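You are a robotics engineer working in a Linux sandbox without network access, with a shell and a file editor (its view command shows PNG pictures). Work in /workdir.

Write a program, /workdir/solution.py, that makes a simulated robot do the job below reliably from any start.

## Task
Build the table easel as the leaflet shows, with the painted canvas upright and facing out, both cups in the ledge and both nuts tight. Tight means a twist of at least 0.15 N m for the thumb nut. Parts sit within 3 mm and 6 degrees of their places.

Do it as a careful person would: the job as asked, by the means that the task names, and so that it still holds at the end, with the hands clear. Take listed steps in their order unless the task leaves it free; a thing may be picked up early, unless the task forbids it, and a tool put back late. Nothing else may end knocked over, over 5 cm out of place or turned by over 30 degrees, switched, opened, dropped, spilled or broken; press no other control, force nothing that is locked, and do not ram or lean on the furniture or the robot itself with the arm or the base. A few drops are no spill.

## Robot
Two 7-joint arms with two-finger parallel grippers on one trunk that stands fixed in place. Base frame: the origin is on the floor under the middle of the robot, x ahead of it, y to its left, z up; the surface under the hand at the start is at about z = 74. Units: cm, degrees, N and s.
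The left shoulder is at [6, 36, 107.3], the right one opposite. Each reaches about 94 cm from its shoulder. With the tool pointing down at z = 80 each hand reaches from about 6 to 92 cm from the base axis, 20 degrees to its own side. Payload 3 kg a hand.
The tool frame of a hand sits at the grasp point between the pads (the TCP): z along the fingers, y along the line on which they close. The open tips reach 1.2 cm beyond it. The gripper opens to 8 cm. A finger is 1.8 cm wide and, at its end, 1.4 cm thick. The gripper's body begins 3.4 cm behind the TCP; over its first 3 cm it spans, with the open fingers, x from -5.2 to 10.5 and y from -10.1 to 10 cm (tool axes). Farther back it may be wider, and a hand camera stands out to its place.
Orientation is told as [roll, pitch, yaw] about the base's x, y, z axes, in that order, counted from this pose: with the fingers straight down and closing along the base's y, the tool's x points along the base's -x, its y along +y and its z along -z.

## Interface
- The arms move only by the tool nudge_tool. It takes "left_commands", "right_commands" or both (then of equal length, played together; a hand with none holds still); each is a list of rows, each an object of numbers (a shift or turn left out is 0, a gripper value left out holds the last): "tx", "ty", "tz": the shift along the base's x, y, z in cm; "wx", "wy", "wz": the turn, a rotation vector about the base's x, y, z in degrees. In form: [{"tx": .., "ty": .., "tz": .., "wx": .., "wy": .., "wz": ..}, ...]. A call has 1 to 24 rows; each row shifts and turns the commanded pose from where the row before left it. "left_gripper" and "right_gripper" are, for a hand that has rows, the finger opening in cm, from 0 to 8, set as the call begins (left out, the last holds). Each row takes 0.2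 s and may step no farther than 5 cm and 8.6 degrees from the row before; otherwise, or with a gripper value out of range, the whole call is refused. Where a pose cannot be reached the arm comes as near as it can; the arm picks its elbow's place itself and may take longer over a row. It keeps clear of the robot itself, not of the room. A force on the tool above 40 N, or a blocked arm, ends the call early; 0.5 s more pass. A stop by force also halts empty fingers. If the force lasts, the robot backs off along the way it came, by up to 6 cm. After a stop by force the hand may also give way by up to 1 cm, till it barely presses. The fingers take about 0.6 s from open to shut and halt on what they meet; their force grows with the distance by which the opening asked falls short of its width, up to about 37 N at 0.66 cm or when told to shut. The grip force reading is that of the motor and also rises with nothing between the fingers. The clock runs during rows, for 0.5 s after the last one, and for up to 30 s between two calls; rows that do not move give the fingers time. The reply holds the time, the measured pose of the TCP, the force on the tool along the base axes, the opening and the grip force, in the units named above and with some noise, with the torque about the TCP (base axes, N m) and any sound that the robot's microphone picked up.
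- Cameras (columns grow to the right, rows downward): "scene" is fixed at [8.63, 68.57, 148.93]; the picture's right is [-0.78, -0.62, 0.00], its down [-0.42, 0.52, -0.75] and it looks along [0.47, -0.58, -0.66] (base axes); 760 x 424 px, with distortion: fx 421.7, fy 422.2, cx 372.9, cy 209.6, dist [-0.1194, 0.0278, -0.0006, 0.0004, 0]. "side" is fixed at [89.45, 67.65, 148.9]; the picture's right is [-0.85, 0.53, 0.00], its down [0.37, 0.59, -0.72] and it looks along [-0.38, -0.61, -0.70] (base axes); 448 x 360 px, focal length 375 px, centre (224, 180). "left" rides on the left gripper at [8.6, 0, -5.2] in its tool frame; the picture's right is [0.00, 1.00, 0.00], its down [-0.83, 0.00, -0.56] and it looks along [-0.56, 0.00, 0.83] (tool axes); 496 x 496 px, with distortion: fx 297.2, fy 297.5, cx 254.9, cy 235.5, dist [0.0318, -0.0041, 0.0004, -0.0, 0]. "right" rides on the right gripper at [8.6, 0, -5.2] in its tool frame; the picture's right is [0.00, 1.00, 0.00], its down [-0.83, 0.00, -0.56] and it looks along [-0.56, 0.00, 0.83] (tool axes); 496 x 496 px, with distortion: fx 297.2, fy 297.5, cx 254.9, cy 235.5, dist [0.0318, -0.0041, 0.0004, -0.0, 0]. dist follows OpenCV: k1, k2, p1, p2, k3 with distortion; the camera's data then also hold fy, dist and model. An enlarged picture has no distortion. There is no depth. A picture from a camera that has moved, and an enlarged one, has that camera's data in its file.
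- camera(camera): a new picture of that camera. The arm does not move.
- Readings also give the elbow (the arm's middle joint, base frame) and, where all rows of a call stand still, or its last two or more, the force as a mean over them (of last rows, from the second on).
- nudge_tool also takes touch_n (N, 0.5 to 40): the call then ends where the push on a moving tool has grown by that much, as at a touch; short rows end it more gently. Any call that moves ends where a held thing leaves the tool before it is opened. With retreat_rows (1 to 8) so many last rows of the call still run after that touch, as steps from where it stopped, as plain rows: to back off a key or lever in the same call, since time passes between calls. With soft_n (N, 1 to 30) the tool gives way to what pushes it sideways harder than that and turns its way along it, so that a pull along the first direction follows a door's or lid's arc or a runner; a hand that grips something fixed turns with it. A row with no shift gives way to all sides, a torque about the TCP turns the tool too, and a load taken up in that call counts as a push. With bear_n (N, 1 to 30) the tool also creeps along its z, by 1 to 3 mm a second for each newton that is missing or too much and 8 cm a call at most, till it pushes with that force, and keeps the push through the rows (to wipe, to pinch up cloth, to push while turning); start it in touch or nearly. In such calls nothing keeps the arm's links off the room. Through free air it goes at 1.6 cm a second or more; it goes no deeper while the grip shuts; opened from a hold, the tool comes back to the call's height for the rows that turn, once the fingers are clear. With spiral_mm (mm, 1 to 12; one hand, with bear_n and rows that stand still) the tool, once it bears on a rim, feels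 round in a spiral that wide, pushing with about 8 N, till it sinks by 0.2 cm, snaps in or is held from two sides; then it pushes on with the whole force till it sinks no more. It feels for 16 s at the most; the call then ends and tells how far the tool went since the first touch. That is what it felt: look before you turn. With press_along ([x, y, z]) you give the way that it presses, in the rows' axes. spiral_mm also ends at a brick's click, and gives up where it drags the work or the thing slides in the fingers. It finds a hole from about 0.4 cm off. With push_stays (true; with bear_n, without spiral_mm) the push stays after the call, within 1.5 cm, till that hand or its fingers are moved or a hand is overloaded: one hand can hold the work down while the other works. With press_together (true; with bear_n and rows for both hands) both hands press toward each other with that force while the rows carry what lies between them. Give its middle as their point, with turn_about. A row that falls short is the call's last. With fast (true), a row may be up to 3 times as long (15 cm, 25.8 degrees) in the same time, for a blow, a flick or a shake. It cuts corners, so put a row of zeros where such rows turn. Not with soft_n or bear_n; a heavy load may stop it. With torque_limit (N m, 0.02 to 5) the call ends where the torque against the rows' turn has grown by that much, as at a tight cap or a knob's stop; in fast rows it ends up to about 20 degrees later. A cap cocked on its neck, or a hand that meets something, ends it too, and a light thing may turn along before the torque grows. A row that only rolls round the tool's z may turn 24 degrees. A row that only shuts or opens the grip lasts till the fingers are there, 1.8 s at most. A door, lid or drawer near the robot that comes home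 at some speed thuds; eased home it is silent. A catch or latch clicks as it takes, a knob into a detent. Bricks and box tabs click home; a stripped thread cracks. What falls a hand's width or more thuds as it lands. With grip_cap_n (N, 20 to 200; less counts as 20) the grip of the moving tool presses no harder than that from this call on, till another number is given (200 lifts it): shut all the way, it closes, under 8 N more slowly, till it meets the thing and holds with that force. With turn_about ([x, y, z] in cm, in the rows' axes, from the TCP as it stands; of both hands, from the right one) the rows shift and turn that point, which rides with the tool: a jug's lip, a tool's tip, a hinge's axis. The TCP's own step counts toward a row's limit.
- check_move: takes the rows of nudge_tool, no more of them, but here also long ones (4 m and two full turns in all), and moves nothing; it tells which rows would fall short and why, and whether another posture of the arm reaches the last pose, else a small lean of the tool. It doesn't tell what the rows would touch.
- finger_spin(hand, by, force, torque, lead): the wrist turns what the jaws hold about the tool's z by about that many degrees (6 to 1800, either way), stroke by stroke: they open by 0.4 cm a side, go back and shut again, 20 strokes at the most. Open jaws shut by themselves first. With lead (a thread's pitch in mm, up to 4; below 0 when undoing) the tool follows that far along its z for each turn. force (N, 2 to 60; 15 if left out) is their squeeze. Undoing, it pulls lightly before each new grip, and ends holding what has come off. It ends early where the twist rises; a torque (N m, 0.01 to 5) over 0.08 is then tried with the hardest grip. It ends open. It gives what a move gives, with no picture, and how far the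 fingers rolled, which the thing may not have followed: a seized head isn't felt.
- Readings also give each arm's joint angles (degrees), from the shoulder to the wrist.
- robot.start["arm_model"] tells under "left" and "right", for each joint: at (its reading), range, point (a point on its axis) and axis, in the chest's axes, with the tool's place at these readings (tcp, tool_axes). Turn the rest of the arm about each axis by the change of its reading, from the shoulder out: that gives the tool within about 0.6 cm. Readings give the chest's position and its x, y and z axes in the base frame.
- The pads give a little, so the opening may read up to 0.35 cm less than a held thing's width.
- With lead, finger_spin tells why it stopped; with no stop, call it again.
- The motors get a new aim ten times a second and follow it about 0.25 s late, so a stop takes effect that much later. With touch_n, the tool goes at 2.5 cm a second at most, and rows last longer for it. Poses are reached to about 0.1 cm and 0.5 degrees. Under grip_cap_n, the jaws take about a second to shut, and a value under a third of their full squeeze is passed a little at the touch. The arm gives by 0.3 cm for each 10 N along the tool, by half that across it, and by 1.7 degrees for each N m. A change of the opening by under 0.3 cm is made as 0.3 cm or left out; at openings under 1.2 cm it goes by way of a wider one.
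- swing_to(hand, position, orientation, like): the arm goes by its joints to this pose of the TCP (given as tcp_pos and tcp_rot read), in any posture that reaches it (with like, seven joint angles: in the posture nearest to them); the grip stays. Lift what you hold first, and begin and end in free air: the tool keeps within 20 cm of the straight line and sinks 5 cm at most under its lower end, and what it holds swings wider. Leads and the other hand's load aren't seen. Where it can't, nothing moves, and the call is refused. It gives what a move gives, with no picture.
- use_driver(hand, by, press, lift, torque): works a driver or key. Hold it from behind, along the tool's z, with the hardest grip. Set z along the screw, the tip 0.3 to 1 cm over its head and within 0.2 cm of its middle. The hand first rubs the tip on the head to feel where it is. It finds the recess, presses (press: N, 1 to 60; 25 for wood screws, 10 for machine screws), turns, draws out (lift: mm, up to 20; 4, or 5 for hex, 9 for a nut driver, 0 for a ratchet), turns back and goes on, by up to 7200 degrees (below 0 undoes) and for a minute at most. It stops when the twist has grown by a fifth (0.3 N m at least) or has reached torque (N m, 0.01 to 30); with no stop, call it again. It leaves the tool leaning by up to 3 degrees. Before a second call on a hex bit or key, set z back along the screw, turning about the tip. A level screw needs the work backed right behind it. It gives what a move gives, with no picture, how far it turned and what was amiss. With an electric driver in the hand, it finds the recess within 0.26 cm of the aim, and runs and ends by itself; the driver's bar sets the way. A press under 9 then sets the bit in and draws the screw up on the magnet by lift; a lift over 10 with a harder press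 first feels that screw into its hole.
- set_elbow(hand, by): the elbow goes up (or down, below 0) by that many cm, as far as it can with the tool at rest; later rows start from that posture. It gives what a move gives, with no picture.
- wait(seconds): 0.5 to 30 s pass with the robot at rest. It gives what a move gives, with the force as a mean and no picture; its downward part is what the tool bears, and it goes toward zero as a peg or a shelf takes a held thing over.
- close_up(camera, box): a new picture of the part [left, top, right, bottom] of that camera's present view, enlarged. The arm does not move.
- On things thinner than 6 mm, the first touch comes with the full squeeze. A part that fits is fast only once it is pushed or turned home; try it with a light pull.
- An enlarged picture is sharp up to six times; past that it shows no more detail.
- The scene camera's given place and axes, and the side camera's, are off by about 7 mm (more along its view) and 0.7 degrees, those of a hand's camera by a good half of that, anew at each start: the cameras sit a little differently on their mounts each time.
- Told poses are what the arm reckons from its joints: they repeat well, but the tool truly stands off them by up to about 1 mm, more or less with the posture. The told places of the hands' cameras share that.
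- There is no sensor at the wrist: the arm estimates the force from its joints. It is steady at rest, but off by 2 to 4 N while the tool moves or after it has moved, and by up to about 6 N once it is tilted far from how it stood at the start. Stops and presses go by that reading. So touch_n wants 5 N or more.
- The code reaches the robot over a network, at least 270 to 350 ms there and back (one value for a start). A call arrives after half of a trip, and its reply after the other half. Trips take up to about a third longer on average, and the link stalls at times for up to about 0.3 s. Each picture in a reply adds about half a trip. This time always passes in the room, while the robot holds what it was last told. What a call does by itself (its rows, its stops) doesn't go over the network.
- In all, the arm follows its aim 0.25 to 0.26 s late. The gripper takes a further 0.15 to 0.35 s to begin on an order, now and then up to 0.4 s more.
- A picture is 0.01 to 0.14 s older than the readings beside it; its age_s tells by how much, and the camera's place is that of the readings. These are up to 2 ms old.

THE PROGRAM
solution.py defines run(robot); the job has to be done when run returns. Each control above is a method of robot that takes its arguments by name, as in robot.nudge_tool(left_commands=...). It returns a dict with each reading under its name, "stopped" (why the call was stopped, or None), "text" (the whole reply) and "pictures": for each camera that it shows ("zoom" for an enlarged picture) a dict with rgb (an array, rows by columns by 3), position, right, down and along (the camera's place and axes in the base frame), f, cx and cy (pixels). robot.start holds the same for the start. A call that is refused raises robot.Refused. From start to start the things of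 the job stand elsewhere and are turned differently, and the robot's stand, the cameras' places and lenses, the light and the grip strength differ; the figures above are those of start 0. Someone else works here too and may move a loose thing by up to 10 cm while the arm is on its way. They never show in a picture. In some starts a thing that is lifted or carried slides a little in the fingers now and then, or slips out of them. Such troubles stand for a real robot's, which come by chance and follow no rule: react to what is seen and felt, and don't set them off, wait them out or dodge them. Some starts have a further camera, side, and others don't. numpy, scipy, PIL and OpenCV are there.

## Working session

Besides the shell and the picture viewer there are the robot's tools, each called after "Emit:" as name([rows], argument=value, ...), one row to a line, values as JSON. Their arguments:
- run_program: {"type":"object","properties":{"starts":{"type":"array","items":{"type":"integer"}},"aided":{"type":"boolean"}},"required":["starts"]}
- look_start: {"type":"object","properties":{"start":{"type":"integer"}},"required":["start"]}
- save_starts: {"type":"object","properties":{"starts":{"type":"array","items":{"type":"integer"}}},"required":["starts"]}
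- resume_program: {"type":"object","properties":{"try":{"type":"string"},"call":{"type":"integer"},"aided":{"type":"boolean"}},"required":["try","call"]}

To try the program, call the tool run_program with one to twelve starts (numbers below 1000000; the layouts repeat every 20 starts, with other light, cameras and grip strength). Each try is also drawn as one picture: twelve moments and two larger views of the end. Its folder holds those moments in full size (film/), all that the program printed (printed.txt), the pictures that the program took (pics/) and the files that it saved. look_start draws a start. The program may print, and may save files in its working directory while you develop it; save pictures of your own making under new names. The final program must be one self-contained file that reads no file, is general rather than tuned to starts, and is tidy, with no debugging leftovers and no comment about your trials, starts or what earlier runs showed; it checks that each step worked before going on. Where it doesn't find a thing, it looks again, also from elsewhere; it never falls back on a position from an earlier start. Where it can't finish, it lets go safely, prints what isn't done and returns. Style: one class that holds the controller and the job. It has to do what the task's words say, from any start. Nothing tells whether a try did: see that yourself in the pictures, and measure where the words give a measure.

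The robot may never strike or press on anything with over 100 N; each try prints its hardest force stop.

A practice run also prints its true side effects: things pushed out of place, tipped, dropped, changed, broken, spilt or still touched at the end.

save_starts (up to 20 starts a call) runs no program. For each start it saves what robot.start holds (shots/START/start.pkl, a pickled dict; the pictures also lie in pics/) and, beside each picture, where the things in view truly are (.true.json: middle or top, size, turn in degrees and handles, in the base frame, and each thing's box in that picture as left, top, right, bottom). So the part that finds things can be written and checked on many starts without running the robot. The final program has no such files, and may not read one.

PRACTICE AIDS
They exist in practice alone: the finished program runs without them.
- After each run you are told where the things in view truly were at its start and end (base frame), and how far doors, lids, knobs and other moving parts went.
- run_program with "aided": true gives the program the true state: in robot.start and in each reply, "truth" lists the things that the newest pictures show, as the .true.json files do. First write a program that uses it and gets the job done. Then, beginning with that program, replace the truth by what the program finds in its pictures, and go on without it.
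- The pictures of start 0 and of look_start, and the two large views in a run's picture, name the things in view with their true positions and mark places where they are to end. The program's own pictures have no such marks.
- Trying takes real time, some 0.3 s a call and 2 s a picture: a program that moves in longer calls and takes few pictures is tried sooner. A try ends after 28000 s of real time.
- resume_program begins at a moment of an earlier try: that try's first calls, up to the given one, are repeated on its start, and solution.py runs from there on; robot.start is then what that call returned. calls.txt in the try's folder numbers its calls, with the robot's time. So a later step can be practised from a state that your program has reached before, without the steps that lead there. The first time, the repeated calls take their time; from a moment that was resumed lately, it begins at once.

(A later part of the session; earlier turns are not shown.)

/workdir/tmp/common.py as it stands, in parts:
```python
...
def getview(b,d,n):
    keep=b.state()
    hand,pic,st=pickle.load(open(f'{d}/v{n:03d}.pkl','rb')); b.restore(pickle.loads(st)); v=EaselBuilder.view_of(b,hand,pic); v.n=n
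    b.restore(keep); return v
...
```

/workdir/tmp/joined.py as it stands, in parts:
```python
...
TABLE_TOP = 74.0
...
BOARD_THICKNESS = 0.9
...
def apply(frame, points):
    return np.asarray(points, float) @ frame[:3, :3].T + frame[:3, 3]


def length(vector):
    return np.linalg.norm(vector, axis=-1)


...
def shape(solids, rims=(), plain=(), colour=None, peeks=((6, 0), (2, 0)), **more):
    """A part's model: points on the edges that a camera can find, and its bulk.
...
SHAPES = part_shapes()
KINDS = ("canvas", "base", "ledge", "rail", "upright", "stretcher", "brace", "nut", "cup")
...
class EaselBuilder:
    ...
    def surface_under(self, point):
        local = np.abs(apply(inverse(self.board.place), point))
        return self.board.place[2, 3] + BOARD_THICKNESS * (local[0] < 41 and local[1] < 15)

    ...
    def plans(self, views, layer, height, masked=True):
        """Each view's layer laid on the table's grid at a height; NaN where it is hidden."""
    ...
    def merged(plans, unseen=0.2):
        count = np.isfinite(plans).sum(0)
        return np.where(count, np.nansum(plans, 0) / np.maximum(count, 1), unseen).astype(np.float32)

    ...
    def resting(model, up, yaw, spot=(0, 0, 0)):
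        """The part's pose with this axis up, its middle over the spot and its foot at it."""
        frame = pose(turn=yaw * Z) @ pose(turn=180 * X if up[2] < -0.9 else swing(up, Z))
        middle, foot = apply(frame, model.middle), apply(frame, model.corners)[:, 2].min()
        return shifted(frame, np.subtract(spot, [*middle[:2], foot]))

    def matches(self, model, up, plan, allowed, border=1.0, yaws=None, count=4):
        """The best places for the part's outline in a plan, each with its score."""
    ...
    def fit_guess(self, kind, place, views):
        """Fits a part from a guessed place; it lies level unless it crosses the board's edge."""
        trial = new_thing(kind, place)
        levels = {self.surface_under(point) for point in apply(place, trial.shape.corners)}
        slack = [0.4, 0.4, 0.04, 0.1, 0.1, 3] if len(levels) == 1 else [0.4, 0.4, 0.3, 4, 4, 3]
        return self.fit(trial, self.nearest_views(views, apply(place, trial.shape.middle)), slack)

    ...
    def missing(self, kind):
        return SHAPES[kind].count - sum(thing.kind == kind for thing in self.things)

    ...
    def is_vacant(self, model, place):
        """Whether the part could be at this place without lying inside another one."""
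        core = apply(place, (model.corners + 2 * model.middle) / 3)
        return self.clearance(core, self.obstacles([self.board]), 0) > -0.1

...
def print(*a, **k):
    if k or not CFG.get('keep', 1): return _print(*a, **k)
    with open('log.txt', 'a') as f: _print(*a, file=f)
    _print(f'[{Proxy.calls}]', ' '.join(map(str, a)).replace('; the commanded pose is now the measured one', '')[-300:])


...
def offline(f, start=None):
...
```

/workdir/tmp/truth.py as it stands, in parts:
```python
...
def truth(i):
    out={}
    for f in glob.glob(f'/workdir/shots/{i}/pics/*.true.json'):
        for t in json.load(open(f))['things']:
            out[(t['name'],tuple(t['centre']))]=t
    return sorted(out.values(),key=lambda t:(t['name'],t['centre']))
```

```bash
cd /workdir && cat src/x_dev.py src/x_run1.py src/build.py tmp/common.py tmp/plan.py tmp/truth.py tmp/why.py tmp/ed.py tmp/log.sh; nproc; free -g; ls runs
```

```text
import json, pickle, time, os, traceback
np.set_printoptions(precision=2, suppress=True, linewidth=170)
CFG = json.load(open('/workdir/tmp/dev.json'))




_print = print
def print(*a, **k):
    if k or not CFG.get('keep', 1): return _print(*a, **k)
    with open('log.txt', 'a') as f: _print(*a, file=f)
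    _print(f'[{Proxy.calls}]', ' '.join(map(str, a)).replace('; the commanded pose is now the measured one', '')[-300:])


class Proxy:
    calls = 0
    def __init__(s, robot, n=0):
        s.robot = robot; s.n = n; s.start = robot.start; s.Refused = robot.Refused; s.truth = robot.start.get('truth')
    def __getattr__(s, name):
        f = getattr(s.robot, name)
        def call(**k):
            s.n += 1; Proxy.calls = s.n
            r = f(**k)
            s.last = r
            return r
        return call


class Dev(EaselBuilder):
    verbose = CFG.get('verbose', 1)
    def log(self, *a):
        if self.verbose:
            with open('log.txt' if CFG.get('keep', 1) else '/dev/stdout', 'a') as f: print(f'[{self.robot.n}]', *a, file=f)
    def view_of(self, hand, picture):
        v = super().view_of(hand, picture); v.n = self.robot.n
        v.state = pickle.dumps(self.state())
        if CFG.get('keep', 1): pickle.dump((hand, picture, v.state), open(f'v{v.n:03d}.pkl', 'wb'))
        return v
    def state(self):
        things = [{k: v for k, v in vars(t).items() if k != 'shape' or t.kind == 'cloth'} for t in self.things]
        d = {k: v for k, v in vars(self).items() if k not in ('robot', 'locate', 'troubles', 'things', 'base', 'board', 'lens', 'readings', 'body_points', 'finger_points', 'part_points', 'table')}
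        return dict(d=d, things=things, n=self.robot.n, table=None if self.table is None else np.packbits(self.table),
                    readings={k: v for k, v in self.readings.items() if k not in ('pictures', 'truth')})
    def restore(self, st):
        vars(self).update(st['d']); self.readings = st['readings']
        self.table = None if st['table'] is None else np.unpackbits(st['table'])[:GRID_SIZE[0] * GRID_SIZE[1]].reshape(GRID_SIZE)
        self.things = [Record(**{'shape': SHAPES.get(t['kind']), 'seat': None, **t}) for t in st['things']]
        for t in self.things:
            if t.seat is not None: t.seat = min((s for k, s in STEPS), key=lambda s: abs(s - t.seat).sum())
        if self.things and 'calibrated' not in st['d']: self.calibrated = set(HANDS)
        self.base = next((t for t in self.things if t.kind == 'base'), None)
        self.board = next((t for t in self.things if t.kind == 'board'), None)
    def checkpoint(self, name):
        pickle.dump((self.state(), {h: dict(self.lens[h]) for h in HANDS}), open(f'state_{name}.pkl', 'wb'))
        self.log(f'== {name} cpu {time.process_time():.0f}')
    def fit(self, thing, views, slack, *a, **k):
        r = super().fit(thing, views, slack, *a, **k)
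        if any(thing is t for t in self.things) or thing.kind == 'stud':
            sh = apply(r.place, thing.shape.middle) - apply(thing.place, thing.shape.middle); tu = difference(thing.place, r.place)[1]
            if self.verbose > 1 or min(r.supports) < 0.5:
                self.log(f'  fit {thing.kind}@{thing.carrier} v{getattr(views[-1], "n", 0)} sup', np.array(r.supports), 'n=%d' % r.found, 'd', sh, tu.round(1), 'sd', r.doubt[:3] if r.found else '')
            if r.found and CFG.get('keep', 1):
                v = views[-1]; f = f'o{v.n:03d}.png'
                im = cv2.imread(f) if os.path.exists(f) else cv2.resize(v.lens['rgb'][:, :, ::-1], None, fx=1.5, fy=1.5)
                for u in r.marks[-1].pixels: cv2.circle(im, tuple(np.rint((u + .5) * 1.5 - .5).astype(int).tolist()), 1, (255, 0, 0) if thing.carrier in HANDS else (0, 0, 255), -1)
                cv2.imwrite(f, im)
        return r
    def act(self, control, **a):
        s = super().act(control, **a)
        hand = a.get('hand') or ('left' if 'left_commands' in a else 'right')
        opts = {k: v for k, v in a.items() if not k.endswith('commands')}
        if s or (self.verbose > 1 and (set(opts) & {'bear_n', 'touch_n', 'by'})):
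            self.log(' ', control, hand, opts, '->', s, 'F', self.readings[hand + '_wrist_force'], 'at', self.tool(hand)[:3, 3], 'op', self.opening(hand))
        if ('spiral_mm' in a or control == 'finger_spin') and self.verbose > 1 or 'thud' in self.readings['text'] or 'click' in self.readings['text']:
            self.log('   text:', [l for l in self.readings['text'].split('\n') if not l.startswith(('left_', 'right_', 'chest', 'clock'))])
        return s
    def can_follow(self, hand, path):
        ok = super().can_follow(hand, path)
        if not ok: self.log('  cannot follow', hand, 'to', path[-1][:3, 3].round(), 'top %.0f' % max(p[2, 3] for p in path), getattr(self.robot, 'last', {}).get('text', '')[:200])
        return ok
    def shortfall(self, *a):
        r = super().shortfall(*a)
        if self.verbose > 1: self.log('  shortfall %.2f' % r)
        return r
    def take(self, hand, thing, hold):
        t = self.where(thing) @ hold.frame
        self.log('take', thing.kind, hand, 'at', t[:3, 3].round(1), 'z', t[:3, 2], 'x', t[:3, 0])
        return super().take(hand, thing, hold)
    def free_hands(self):
        self.troubles = getattr(self, 'troubles', 0) + 1
        self.log('free_hands')
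        if self.troubles > CFG.get('tries', 99): raise SystemError('dev: enough')
        return super().free_hands()
    def inspect(self, thing):
        n = self.robot.n; keep = self.locate; out = []
        def spy(t, *a, **k):
            keep(t, *a, **k)
            if t is thing: out.append(difference(t.seat, t.place))
        self.locate = spy
        try: return super().inspect(thing)
        finally:
            del self.locate
            self.log('inspect', thing.kind, *[f'{s} {t.round(1)}' for s, t in out])
    def show(self):
        self.log('; '.join(f'{t.kind} {apply(self.where(t), t.shape.middle).round(1)}' for t in self.things if t.carrier != 'base'))


def make(robot):
    if 'arm_model' in robot.start and not CFG.get('state'):
        return Dev(Proxy(robot))
    st, lens = pickle.load(open(CFG['state'], 'rb'))
    p = Proxy(robot, st['n'])
    p.start = {**st['readings'], 'pictures': lens}
    b = Dev(p); b.restore(st)
    for t in b.things:
        if t.carrier == 'base' and t.kind in ('rail', 'canvas'): t.place = dict(STEPS)[t.kind]
    return b


def offline(f, start=None):
    st = pickle.load(open(f, 'rb'))
    st = st[0] if len(st) == 2 else pickle.loads(st[2])
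    i = int(f.split('_start')[1].split('/')[0])
    class R: Refused = Exception
    R.start = pickle.load(open(f'/workdir/shots/{i % 20}/start.pkl', 'rb'))
    if os.path.exists(os.path.dirname(f) + '/start.pkl'): R.start = pickle.load(open(os.path.dirname(f) + '/start.pkl', 'rb'))
    b = Dev(Proxy(R)); b.restore({**st, 'd': {**st['d']}})
    CFG['keep'] = 0
    return b
def run(robot):
    b = make(robot)
    first = CFG.get('first', -2)
    if first <= -2: pickle.dump(robot.start, open('start.pkl', 'wb'))
    try:
        if CFG.get('survey'): b.look_round((0, 0, 0)); b.show()
        if first <= -2:
            b.persist(b.find_parts)
            if b.verbose: b.show()
            b.checkpoint('-1')
        if first <= -1 < CFG.get('last', 99):
            b.persist(b.position_base); b.checkpoint('0')
        for i, (kind, seat) in enumerate(STEPS):
            if first <= i < CFG.get('last', 99):
                b.persist(b.do_step, kind, seat); b.checkpoint(str(i + 1))
        b.troubles = 0; b.free_hands(); print('FINISHED')
    except (RuntimeError, SystemError):
        print(traceback.format_exc()[-300:])
import sys,glob
src=''.join(open(f).read() for f in sorted(glob.glob('/workdir/src/[a-m]_*.py')))
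for n in sys.argv[1:]: src+='\n\n'+open(f'/workdir/src/{n}.py').read()
compile(src,'solution.py','exec')
open('/workdir/solution.py','w').write(src)
import sys; sys.path.insert(0,'/workdir/src')
from devtools import *
G=load_src(['x_dev']); globals().update(G)
def getview(b,d,n):
    keep=b.state()
    hand,pic,st=pickle.load(open(f'{d}/v{n:03d}.pkl','rb')); b.restore(pickle.loads(st)); v=EaselBuilder.view_of(b,hand,pic); v.n=n
    b.restore(keep); return v
def numbers(d): return [int(f[-7:-4]) for f in sorted(glob.glob(d+'/v???.pkl'))]
# offline planning from a saved state: plan.py state.pkl first_step
import sys; sys.path.insert(0,'src')
from devtools import *
globals().update(load_src(['x_dev']))
b=offline(sys.argv[1])
def why(hand,tool,opening,thing,rise=0):
    points=b.hand_points(opening); bodies=b.obstacles([thing])
    swept = np.concatenate([apply(tool, points - back * Z) for back in (0, 2, 5, BACK_OFF)]+ [apply(tool, points) + up * Z for up in np.arange(2, rise + 4, 2)])
    c={}
    for x in bodies:
        r=b.clearance(swept,[x],0)
        if r<.7: c[x.owner.kind]=round(float(min(r,c.get(x.owner.kind,9))),2)
    q=b.posture(hand,tool)
    print('  ',hand,'z',tool[:3,2],c,None if q is None else q.round(),'%.2f %.2f %.2f'%(b.strain(hand,[tool]),b.strain(hand,[tool],bodies),b.effort(hand,tool,opening,bodies,rise)))
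for n,(kind,seat) in list(enumerate(STEPS))[int(sys.argv[2]):]:
    if not b.loose(kind): continue
    t=time.time(); known={}
    w=b.direct_way(b.loose(kind),seat,known) or b.handover_way(b.loose(kind),seat,known)
    if w is None: print(n,kind,'NONE'); th=b.loose(kind)[0]
    else:
        th=w.thing; print(n,kind,w.hand,'%.2f'%w.cost,th.place[:2,3],getattr(w,'meeting',np.zeros((4,4)))[:3,3],'%.1fs'%(time.time()-t))
    if str(n) in sys.argv[3:]:
        for hand in HANDS:
            for h in th.shape.grasps+th.shape.lifts:
                if (th.place@h.frame)[2,2]<-.5: why(hand,th.place@h.frame,h.width+1.6,th)
        print('  place')
        for hand in HANDS:
            for h in th.shape.grasps: why(hand,b.base.place@seat@h.frame,h.width+1,th,th.shape.lead)
    th.carrier='base'; th.place=seat
import json,glob
def truth(i):
    out={}
    for f in glob.glob(f'/workdir/shots/{i}/pics/*.true.json'):
        for t in json.load(open(f))['things']:
            out[(t['name'],tuple(t['centre']))]=t
    return sorted(out.values(),key=lambda t:(t['name'],t['centre']))
from common import *
def why(b,hand,tool,opening,thing,rise=0):
    points=b.hand_points(opening); bodies=b.obstacles([thing])
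    swept = np.concatenate([apply(tool, points - back * Z) for back in (0, 2, 5, BACK_OFF)]+ [apply(tool, points) + up * Z for up in np.arange(2, rise + 4, 2)])
    c={}
    for x in bodies:
        r=b.clearance(swept,[x],0)
        if r<.7: c[x.owner.kind]=round(float(min(r,c.get(x.owner.kind,9))),2)
    g=swept[:,2].min()-74
    if g<0.3: c['table']=round(float(g),2)
    q=b.posture(hand,tool)
    print('  ',hand,'z',tool[:3,2],'x',tool[:3,0],c,None if q is None else q.round(),'%.2f %.2f %.2f'%(b.strain(hand,[tool]),b.strain(hand,[tool],bodies),b.effort(hand,tool,opening,bodies,rise)))
def sub(p,*pairs):
    p='/workdir/src/'+p+'.py'
    s=open(p).read()
    for a,b in zip(pairs[::2],pairs[1::2]):
        assert a in s,(p,a)
        s=s.replace(a,b)
    open(p,'w').write(s)
def cut(p,start,end,new):
    p='/workdir/src/'+p+'.py'
    s=open(p).read()
    a=s.index(start); b=s.index(end,a) if end else len(s)
    open(p,'w').write(s[:a]+new+s[b:])
#!/bin/bash
# log.sh RUN [grep pattern]
f=$(ls -d /workdir/runs/$1* | tail -1)/log.txt
sed 's/stopped in row.*as the tool got/TOUCH/; s/  */ /g; s/\[ /[/g' $f | grep -E "${2:-.}" | cut -c1-${3:-220}
2
               total        used        free      shared  buff/cache   available
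Mem:               3           0           3           0           0           3
Swap:              0           0           0
002_start4
003_start0
004_start0
005_start0
006_start0
007_start10
007_start12
008_start10
008_start12
008_start15
008_start19
009_start10
010_start10
011_start10
012_start10
013_start10
014_start10
015_start10
016_start10
017_start10
018_start10
019_start10
020_start10
021_start10
022_start10
023_start10
024_start10
025_start10
026_start0
026_start11
026_start12
026_start13
026_start19
026_start3
027_start10
028_start10
029_start10
030_start0
031_start101
031_start102
031_start103
031_start104
031_start105
031_start106
032_start107
032_start108
032_start109
032_start112
032_start114
032_start115
032_start116
032_start117
032_start118
```

```bash
cd /workdir && cat src/devtools.py; cat > tmp/chk.py <<'E'
from common import *
from truth import truth
for d in sorted(glob.glob('/workdir/runs/'+sys.argv[1]+'*')):
    i=int(d.split('_start')[1])
    b=offline(d+'/state_-1.pkl')
    T=truth(i%20)
    out=[]
    for t in b.things:
        if t.kind in KINDS:
            c=apply(t.place,t.shape.middle)
            best=min(T,key=lambda u:length(np.array(u['centre'][:2])-c[:2]))
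            e=length(np.array(best['centre'][:2])-c[:2])
            if e>0.8 or t.kind=='cup': out.append(f"{t.kind} {c.round(1)} z{t.place[:3,2].round(1)} vs {best['name']} {best['centre']}")
    print(i,{k:b.missing(k) for k in KINDS if b.missing(k)},*out,sep='\n    ')
E
python3 tmp/chk.py 032; tmp/log.sh 032_start112 | head -60; tmp/log.sh 032_start116 | head -30
```

```text
import sys,pickle,json,glob,os,time
def load_src(names=None):
    src=''.join(open(f).read() for f in sorted(glob.glob('/workdir/src/[a-m]_*.py')))
    for n in names or []: src+='\n\n'+open(f'/workdir/src/{n}.py').read()
    g={'__name__':'sol'}; exec(compile(src,'/workdir/tmp/joined.py','exec'),g); open('/workdir/tmp/joined.py','w').write(src); return g
class FakeRobot:
    class Refused(Exception): pass
    def __init__(s,i): s.start=pickle.load(open(f'/workdir/shots/{i%20}/start.pkl','rb'))
sys.path.insert(0,'/workdir/tmp')
from truth import truth
def load_survey(b,f):
    vs=[]
    for hand,lens,frames in pickle.load(open(f,'rb')):
        b.readings=dict(b.readings)
        for h in ('left','right'):
            T=frames[h]; b.readings[h+'_tcp_pos']=T[:3,3]
            from scipy.spatial.transform import Rotation
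            import numpy as np
            b.readings[h+'_tcp_rot']=Rotation.from_matrix(T[:3,:3]@np.diag([-1,1,-1])).as_euler('xyz',degrees=True)
        vs.append(b.view_of(hand,lens))
    return vs
107
    {}
    cup [ 59.  -17.   76.6] z[-0. -0.  1.] vs dipper cup [58.9, -17.0, 76.6]
    cup [ 68.9 -16.2  76.7] z[-0. -0.  1.] vs dipper cup [68.9, -16.2, 76.6]
108
    {}
    cup [44.7 16.7 76.7] z[-0. -0.  1.] vs dipper cup [44.8, 16.6, 76.6]
    cup [ 56.8 -22.   76.6] z[-0. -0.  1.] vs dipper cup [56.8, -22.1, 76.6]
109
    {}
    cup [ 57.7 -14.6  76.7] z[-0. -0.  1.] vs dipper cup [57.8, -14.6, 76.6]
    cup [46.3 -5.4 76.7] z[-0. -0.  1.] vs dipper cup [46.4, -5.4, 76.6]
112
    {'cup': 1}
    cup [ 49.9 -16.   76.7] z[-0. -0.  1.] vs dipper cup [49.9, -15.9, 76.6]
114
    {}
    cup [ 55.6 -21.2  76.7] z[-0. -0.  1.] vs dipper cup [55.7, -21.4, 76.6]
    cup [ 45.7 -22.5  76.6] z[-0.  0.  1.] vs dipper cup [45.8, -22.5, 76.6]
115
    {}
    cup [ 53.6 -38.9  75.4] z[-0. -1.  0.] vs dipper cup [53.5, -38.9, 75.5]
    cup [ 62.9 -33.8  76.6] z[-0.  0.  1.] vs dipper cup [62.8, -33.8, 76.6]
116
    {'upright': 2}
    cup [ 56.4 -16.4  76.6] z[-0. -0.  1.] vs dipper cup [56.4, -16.4, 76.6]
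    cup [39.8 20.5 76.7] z[ 0.  0. -1.] vs dipper cup [39.9, 20.5, 76.6]
117
    {}
    cup [ 42.3 -15.7  76.6] z[-0.  0.  1.] vs dipper cup [42.3, -15.7, 76.6]
    cup [ 46.3 -28.   76.6] z[-0.  0.  1.] vs dipper cup [46.4, -28.0, 76.6]
118
    {}
    cup [ 43.8 -16.5  76.6] z[-0.  0.  1.] vs dipper cup [43.8, -16.5, 76.6]
    cup [ 53.9 -13.5  76.7] z[-0.  0.  1.] vs dipper cup [53.9, -13.5, 76.6]
[128] fit upright@None v114 sup [0.79 0.62 0. ] n=126 d [-0.07 0.02 -0.02] [0.2 2.1 -0.2] sd [0.03 0.03 0.04]
[128] fit upright@None v114 sup [0.67 0.53 0. ] n=112 d [0. 0.01 -0.01] [0.2 0.5 -0.1] sd [0.03 0.03 0.04]
[128] fit stretcher@None v114 sup [0.64 0.77 0. ] n=131 d [-0.06 0.03 -0.1 ] [0.2 1.1 0.3] sd [0.03 0.03 0.04]
[128] fit brace@None v125 sup [0.76 0.65 0. ] n=126 d [0.06 -0.09 0. ] [0.3 0.5 -0.2] sd [0.03 0.03 0.04]
[128] fit nut@None v117 sup [0.88 0.86 0.21] n=270 d [0.03 -0.03 -0.02] [0.5 0.1 -0.3] sd [0.02 0.02 0.04]
[191] fit upright@None v180 sup [0.79 0. 0.4 ] n=80 d [0.07 0.01 0.01] [-0.2 0.1 -0.1] sd [0.03 0.04 0.04]
[230] board [48.3 18. 74.4]; leaflet [85.5 3.3 87.2]; canvas [59.9 -4.1 82.4]; base [44.2 17.8 76.2]; ledge [64.6 34.2 75.8]; rail [51.6 -3.6 75.8]; upright [41.2 43.5 75.8]; upright [36.2 43.5 75.8]; stretcher [45.5 40.
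[230] == -1 cpu 57
[230] free_hands
FINISHED
[22] fit board@None v19 sup [0.84 0.88 0.82 0.34 0.52 0.99] n=193 d [-0.31 0.27 -0.01] [-0. 0. 0.3] sd [0.02 0.02 0.02]
[92] fit brace@None v89 sup [0.9 0.66 0. ] n=148 d [-0.02 -0.07 -0.03] [0.1 0.2 -0.1] sd [0.03 0.03 0.04]
[92] fit cup@None v92 sup [0.65 0.65 0.47] n=213 d [-0.06 -0.11 -0.07] [-0.2 0.6 0. ] sd [0.03 0.03 0.04]
[92] fit cup@None v75 sup [0.66 0.61 0.48] n=203 d [0.01 -0.04 -0.05] [-0.5 0.6 0.1] sd [0.03 0.03 0.04]
[114] fit nut@None v100 sup [0.8 0.86 0.33] n=270 d [-0.02 -0.05 0. ] [0. -0.5 -0. ] sd [0.02 0.02 0.04]
[114] fit cup@None v100 sup [0.68 0.47 0.4 ] n=189 d [0.05 0.04 -0.04] [0.7 0. 0.2] sd [0.03 0.03 0.04]
[114] board [51.1 19.2 74.4]; leaflet [90. 4.6 87.2]; canvas [63.6 -2.3 82.3]; base [53.2 19.3 76.3]; ledge [66.5 46.2 75.7]; rail [55.4 -2.1 75.8]; stretcher [48. 41.1 75.9]; brace [41. 4.8 75.6]; brace [42. -18.3 75.6]
[114] == -1 cpu 45
[114] free_hands
FINISHED
```

```bash
cd /workdir && cat tmp/views.py; python3 - <<'E'
import sys; sys.path.insert(0,'tmp')
from truth import truth
for L in (16,12):
    for t in truth(L): print(L,t['name'],t['centre'],t.get('turn'),t.get('size'))
E
ls runs/032_start116 | tr '\n' ' '
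```

```text
# views.py RUN cols n1 n2 ... : montage of views (overlay if there is one)
import sys,glob,pickle,os,cv2,numpy as np
d=sorted(glob.glob(f'/workdir/runs/{sys.argv[1]}*'))[-1]; cols=int(sys.argv[2]); ims=[]; S=min(560,1680//cols)
for n in sys.argv[3:]:
    f=f'{d}/o{int(n):03d}.png'
    im=cv2.imread(f) if os.path.exists(f) else pickle.load(open(f'{d}/v{int(n):03d}.pkl','rb'))[1]['rgb'][:,:,::-1]
    im=cv2.resize(np.ascontiguousarray(im[::-1,::-1]),(S,S),interpolation=cv2.INTER_AREA); cv2.putText(im,n,(3,14),0,.5,(0,0,255)); ims.append(im)
while len(ims)%cols: ims.append(ims[0]*0)
cv2.imwrite('/workdir/tmp/a.png',np.vstack([np.hstack(ims[i:i+cols]) for i in range(0,len(ims),cols)]))
16 canvas ledge [66.7, 46.3, 75.7] None [27.0, 5.6, 1.8]
16 clamp rail [55.6, -2.0, 75.8] None [17.0, 5.0, 1.8]
16 corner brace [41.2, 4.9, 75.6] None [1.4, 4.3, 5.0]
16 corner brace [41.5, -2.8, 75.6] None [1.4, 4.3, 5.0]
16 corner brace [41.8, -10.5, 75.6] None [1.4, 4.3, 5.0]
16 corner brace [42.1, -18.2, 75.6] None [1.4, 4.3, 5.0]
16 dipper cup [39.9, 20.5, 76.6] None [3.0, 3.0, 3.4]
16 dipper cup [56.4, -16.4, 76.6] None [3.0, 3.0, 3.4]
16 easel base [53.4, 19.4, 76.2] None [15.0, 19.0, 2.6]
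16 front stretcher [48.2, 41.2, 75.8] None [15.0, 1.8, 2.6]
16 long grey parts board [51.4, 19.3, 75.0] None [82.0, 30.0, 2.1]
16 painted canvas [63.8, -2.2, 82.4] None [15.0, 1.6, 15.0]
16 thumb nut [48.1, 5.7, 75.5] None [2.5, 2.4, 1.2]
16 thumb nut [48.8, 1.2, 75.5] None [2.5, 2.4, 1.2]
16 upright [38.4, 44.3, 75.8] None [1.8, 1.8, 24.2]
16 upright [43.4, 44.5, 75.8] None [1.8, 1.8, 24.2]
12 canvas ledge [64.9, 34.2, 75.6] None [27.0, 5.6, 1.8]
12 clamp rail [51.8, -3.5, 75.8] None [17.0, 5.0, 1.8]
12 corner brace [37.8, -19.1, 75.6] None [1.4, 4.3, 5.0]
12 corner brace [37.8, -11.4, 75.6] None [1.4, 4.3, 5.0]
12 corner brace [37.8, -3.7, 75.6] None [1.4, 4.3, 5.0]
12 corner brace [37.8, 4.0, 75.6] None [1.4, 4.3, 5.0]
12 dipper cup [49.9, -15.9, 76.6] None [3.0, 3.0, 3.4]
12 dipper cup [65.2, 2.0, 76.1] None [3.0, 3.0, 3.4]
12 easel base [44.4, 17.8, 76.2] None [15.0, 19.0, 2.6]
12 front stretcher [46.2, 40.0, 75.8] None [15.0, 1.8, 2.6]
12 painted canvas [60.0, -4.0, 82.4] None [15.0, 1.6, 15.0]
12 thumb nut [43.5, 5.2, 75.5] None [2.5, 2.4, 1.2]
12 thumb nut [44.7, -1.5, 75.5] None [2.5, 2.4, 1.2]
12 upright [36.5, 43.5, 75.8] None [1.8, 1.8, 24.2]
12 upright [41.5, 43.5, 75.8] None [1.8, 1.8, 24.2]
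12 yellow t-shirt [70.7, -40.4, 76.8] None None
calls.txt film film.png log.txt o019.png o039.png o057.png o075.png o078.png o081.png o086.png o089.png o092.png o097.png o100.png o103.png o108.png o111.png o114.png pics printed.txt solution.py start.pkl state_-1.pkl v005.pkl v008.pkl v011.pkl v016.pkl v019.pkl v022.pkl v027.pkl v030.pkl v033.pkl v036.pkl v039.pkl v045.pkl v048.pkl v051.pkl v054.pkl v057.pkl v061.pkl v064.pkl v069.pkl v072.pkl v075.pkl v078.pkl v081.pkl v086.pkl v089.pkl v092.pkl v097.pkl v100.pkl v103.pkl v108.pkl v111.pkl v114.pkl 
```

```bash
cd /workdir && python3 tmp/views.py 032_start116 3 45 48 51 78 81 100 && cat > tmp/t1.py <<'E'
from common import *
d='/workdir/runs/032_start116'
b=offline(d+'/state_-1.pkl')
print([(t.kind,apply(t.place,t.shape.middle).round(1),np.ptp(apply(t.place,t.shape.corners),axis=0).round(1)) for t in b.things if t.kind in('cloth','leaflet')])
E
python3 tmp/t1.py
```

```text
[('leaflet', array([90. ,  4.6, 87.2]), array([22.2, 43.2, 26.5])), ('cloth', array([ 48. , -44.2,  76.2]), array([22.3, 18.2,  4.5])), ('cloth', array([ 77.5, -41.8,  76.2]), array([24.6, 26.2,  4.5]))]
```

View /workdir/tmp/a.png

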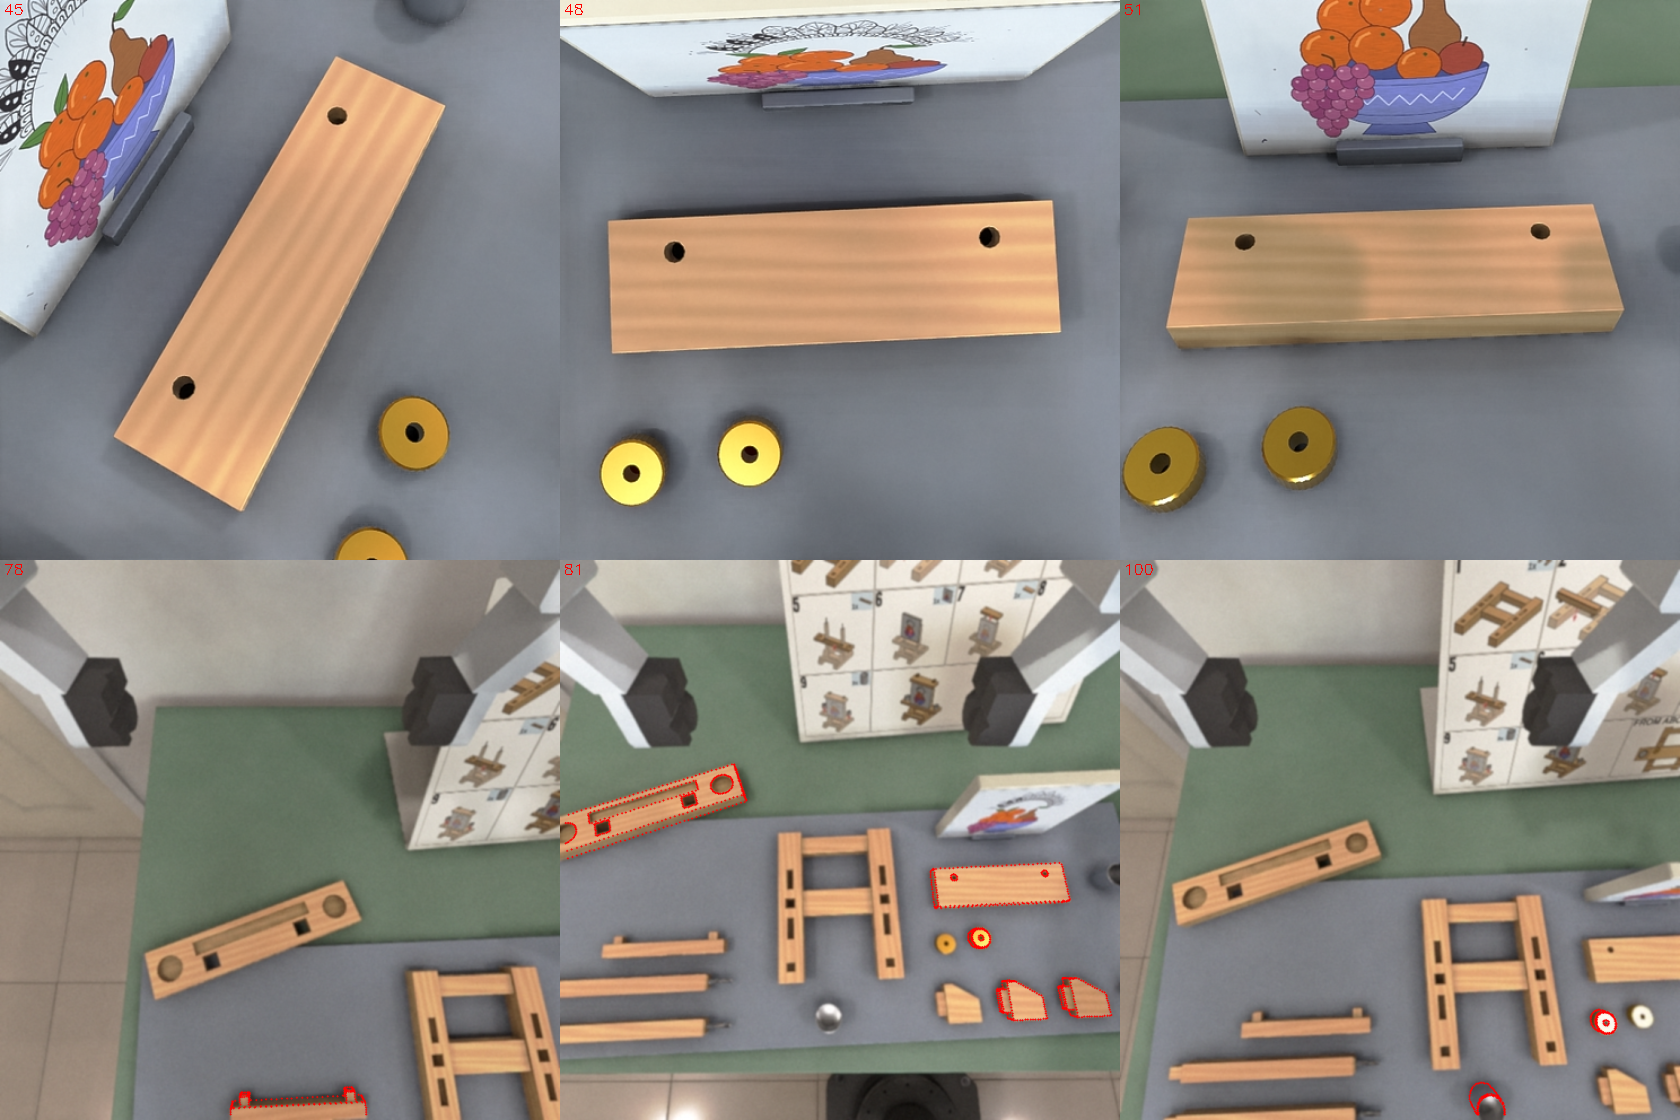

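```bash
cd /workdir && cat > tmp/t1.py <<'E'
from common import *
d='/workdir/runs/032_start116'
b=offline(d+'/state_-1.pkl')
b.verbose=0
views=[getview(b,d,n) for n in (5,8,11,16,19,22)]
b.things=[t for t in b.things if t.kind in('board','leaflet','canvas','base','ledge','rail')]
kind='upright'
model=SHAPES[kind]; up=Y
top = TABLE_TOP + BOARD_THICKNESS + np.ptp(model.corners @ up)
plan = b.merged(b.plans(views, lambda view: view.warm, top - 0.3))
cv2.imwrite('/workdir/tmp/a.png',cv2.resize((plan*255).astype(np.uint8)[::-1,::-1],None,fx=2.5,fy=2.5))
allowed=cv2.dilate(b.table, np.ones((9, 9)))
for value,yaw,spot in b.matches(model,up,plan,allowed,count=7):
    f=b.fit_guess(kind,b.resting(model,up,yaw,spot+b.surface_under(spot)*Z),views)
    print(round(value,2),yaw,spot,np.round(f.supports,2),round(f.support,2),f.found,apply(f.place,model.middle),b.is_vacant(model,f.place))
E
python3 tmp/t1.py
```

```text
0.65 3.0 [43.5  41.25  0.  ] [0.3  0.33 0.38] 0.32 60.48050727551538 [43.28 41.24 75.79] True
0.58 183.0 [47.35 44.05  0.  ] [0.22 0.28 0.3 ] 0.27 92.67331601806076 [47.45 44.   75.8 ] True
0.57 3.0 [47.7  40.55  0.  ] [0.1  0.11 0.13] 0.11 32.55407180982118 [47.57 40.55 75.78] True
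0.57 183.0 [47.7  40.55  0.  ] [0.16 0.25 0.19] 0.2 73.79910582363165 [47.61 39.43 75.84] True
0.57 3.0 [47.35 42.65  0.  ] [0.21 0.25 0.45] 0.29 82.33622962690501 [47.49 42.8  75.8 ] True
0.53 183.0 [43.5  41.25  0.  ] [0.27 0.19 0.22] 0.22 57.22341932914598 [43.28 41.24 75.79] True
0.48 3.0 [38.6 36.   0. ] [0.2  0.24 0.  ] 0.22 46.00830113615784 [38.47 35.99 75.78] True
```

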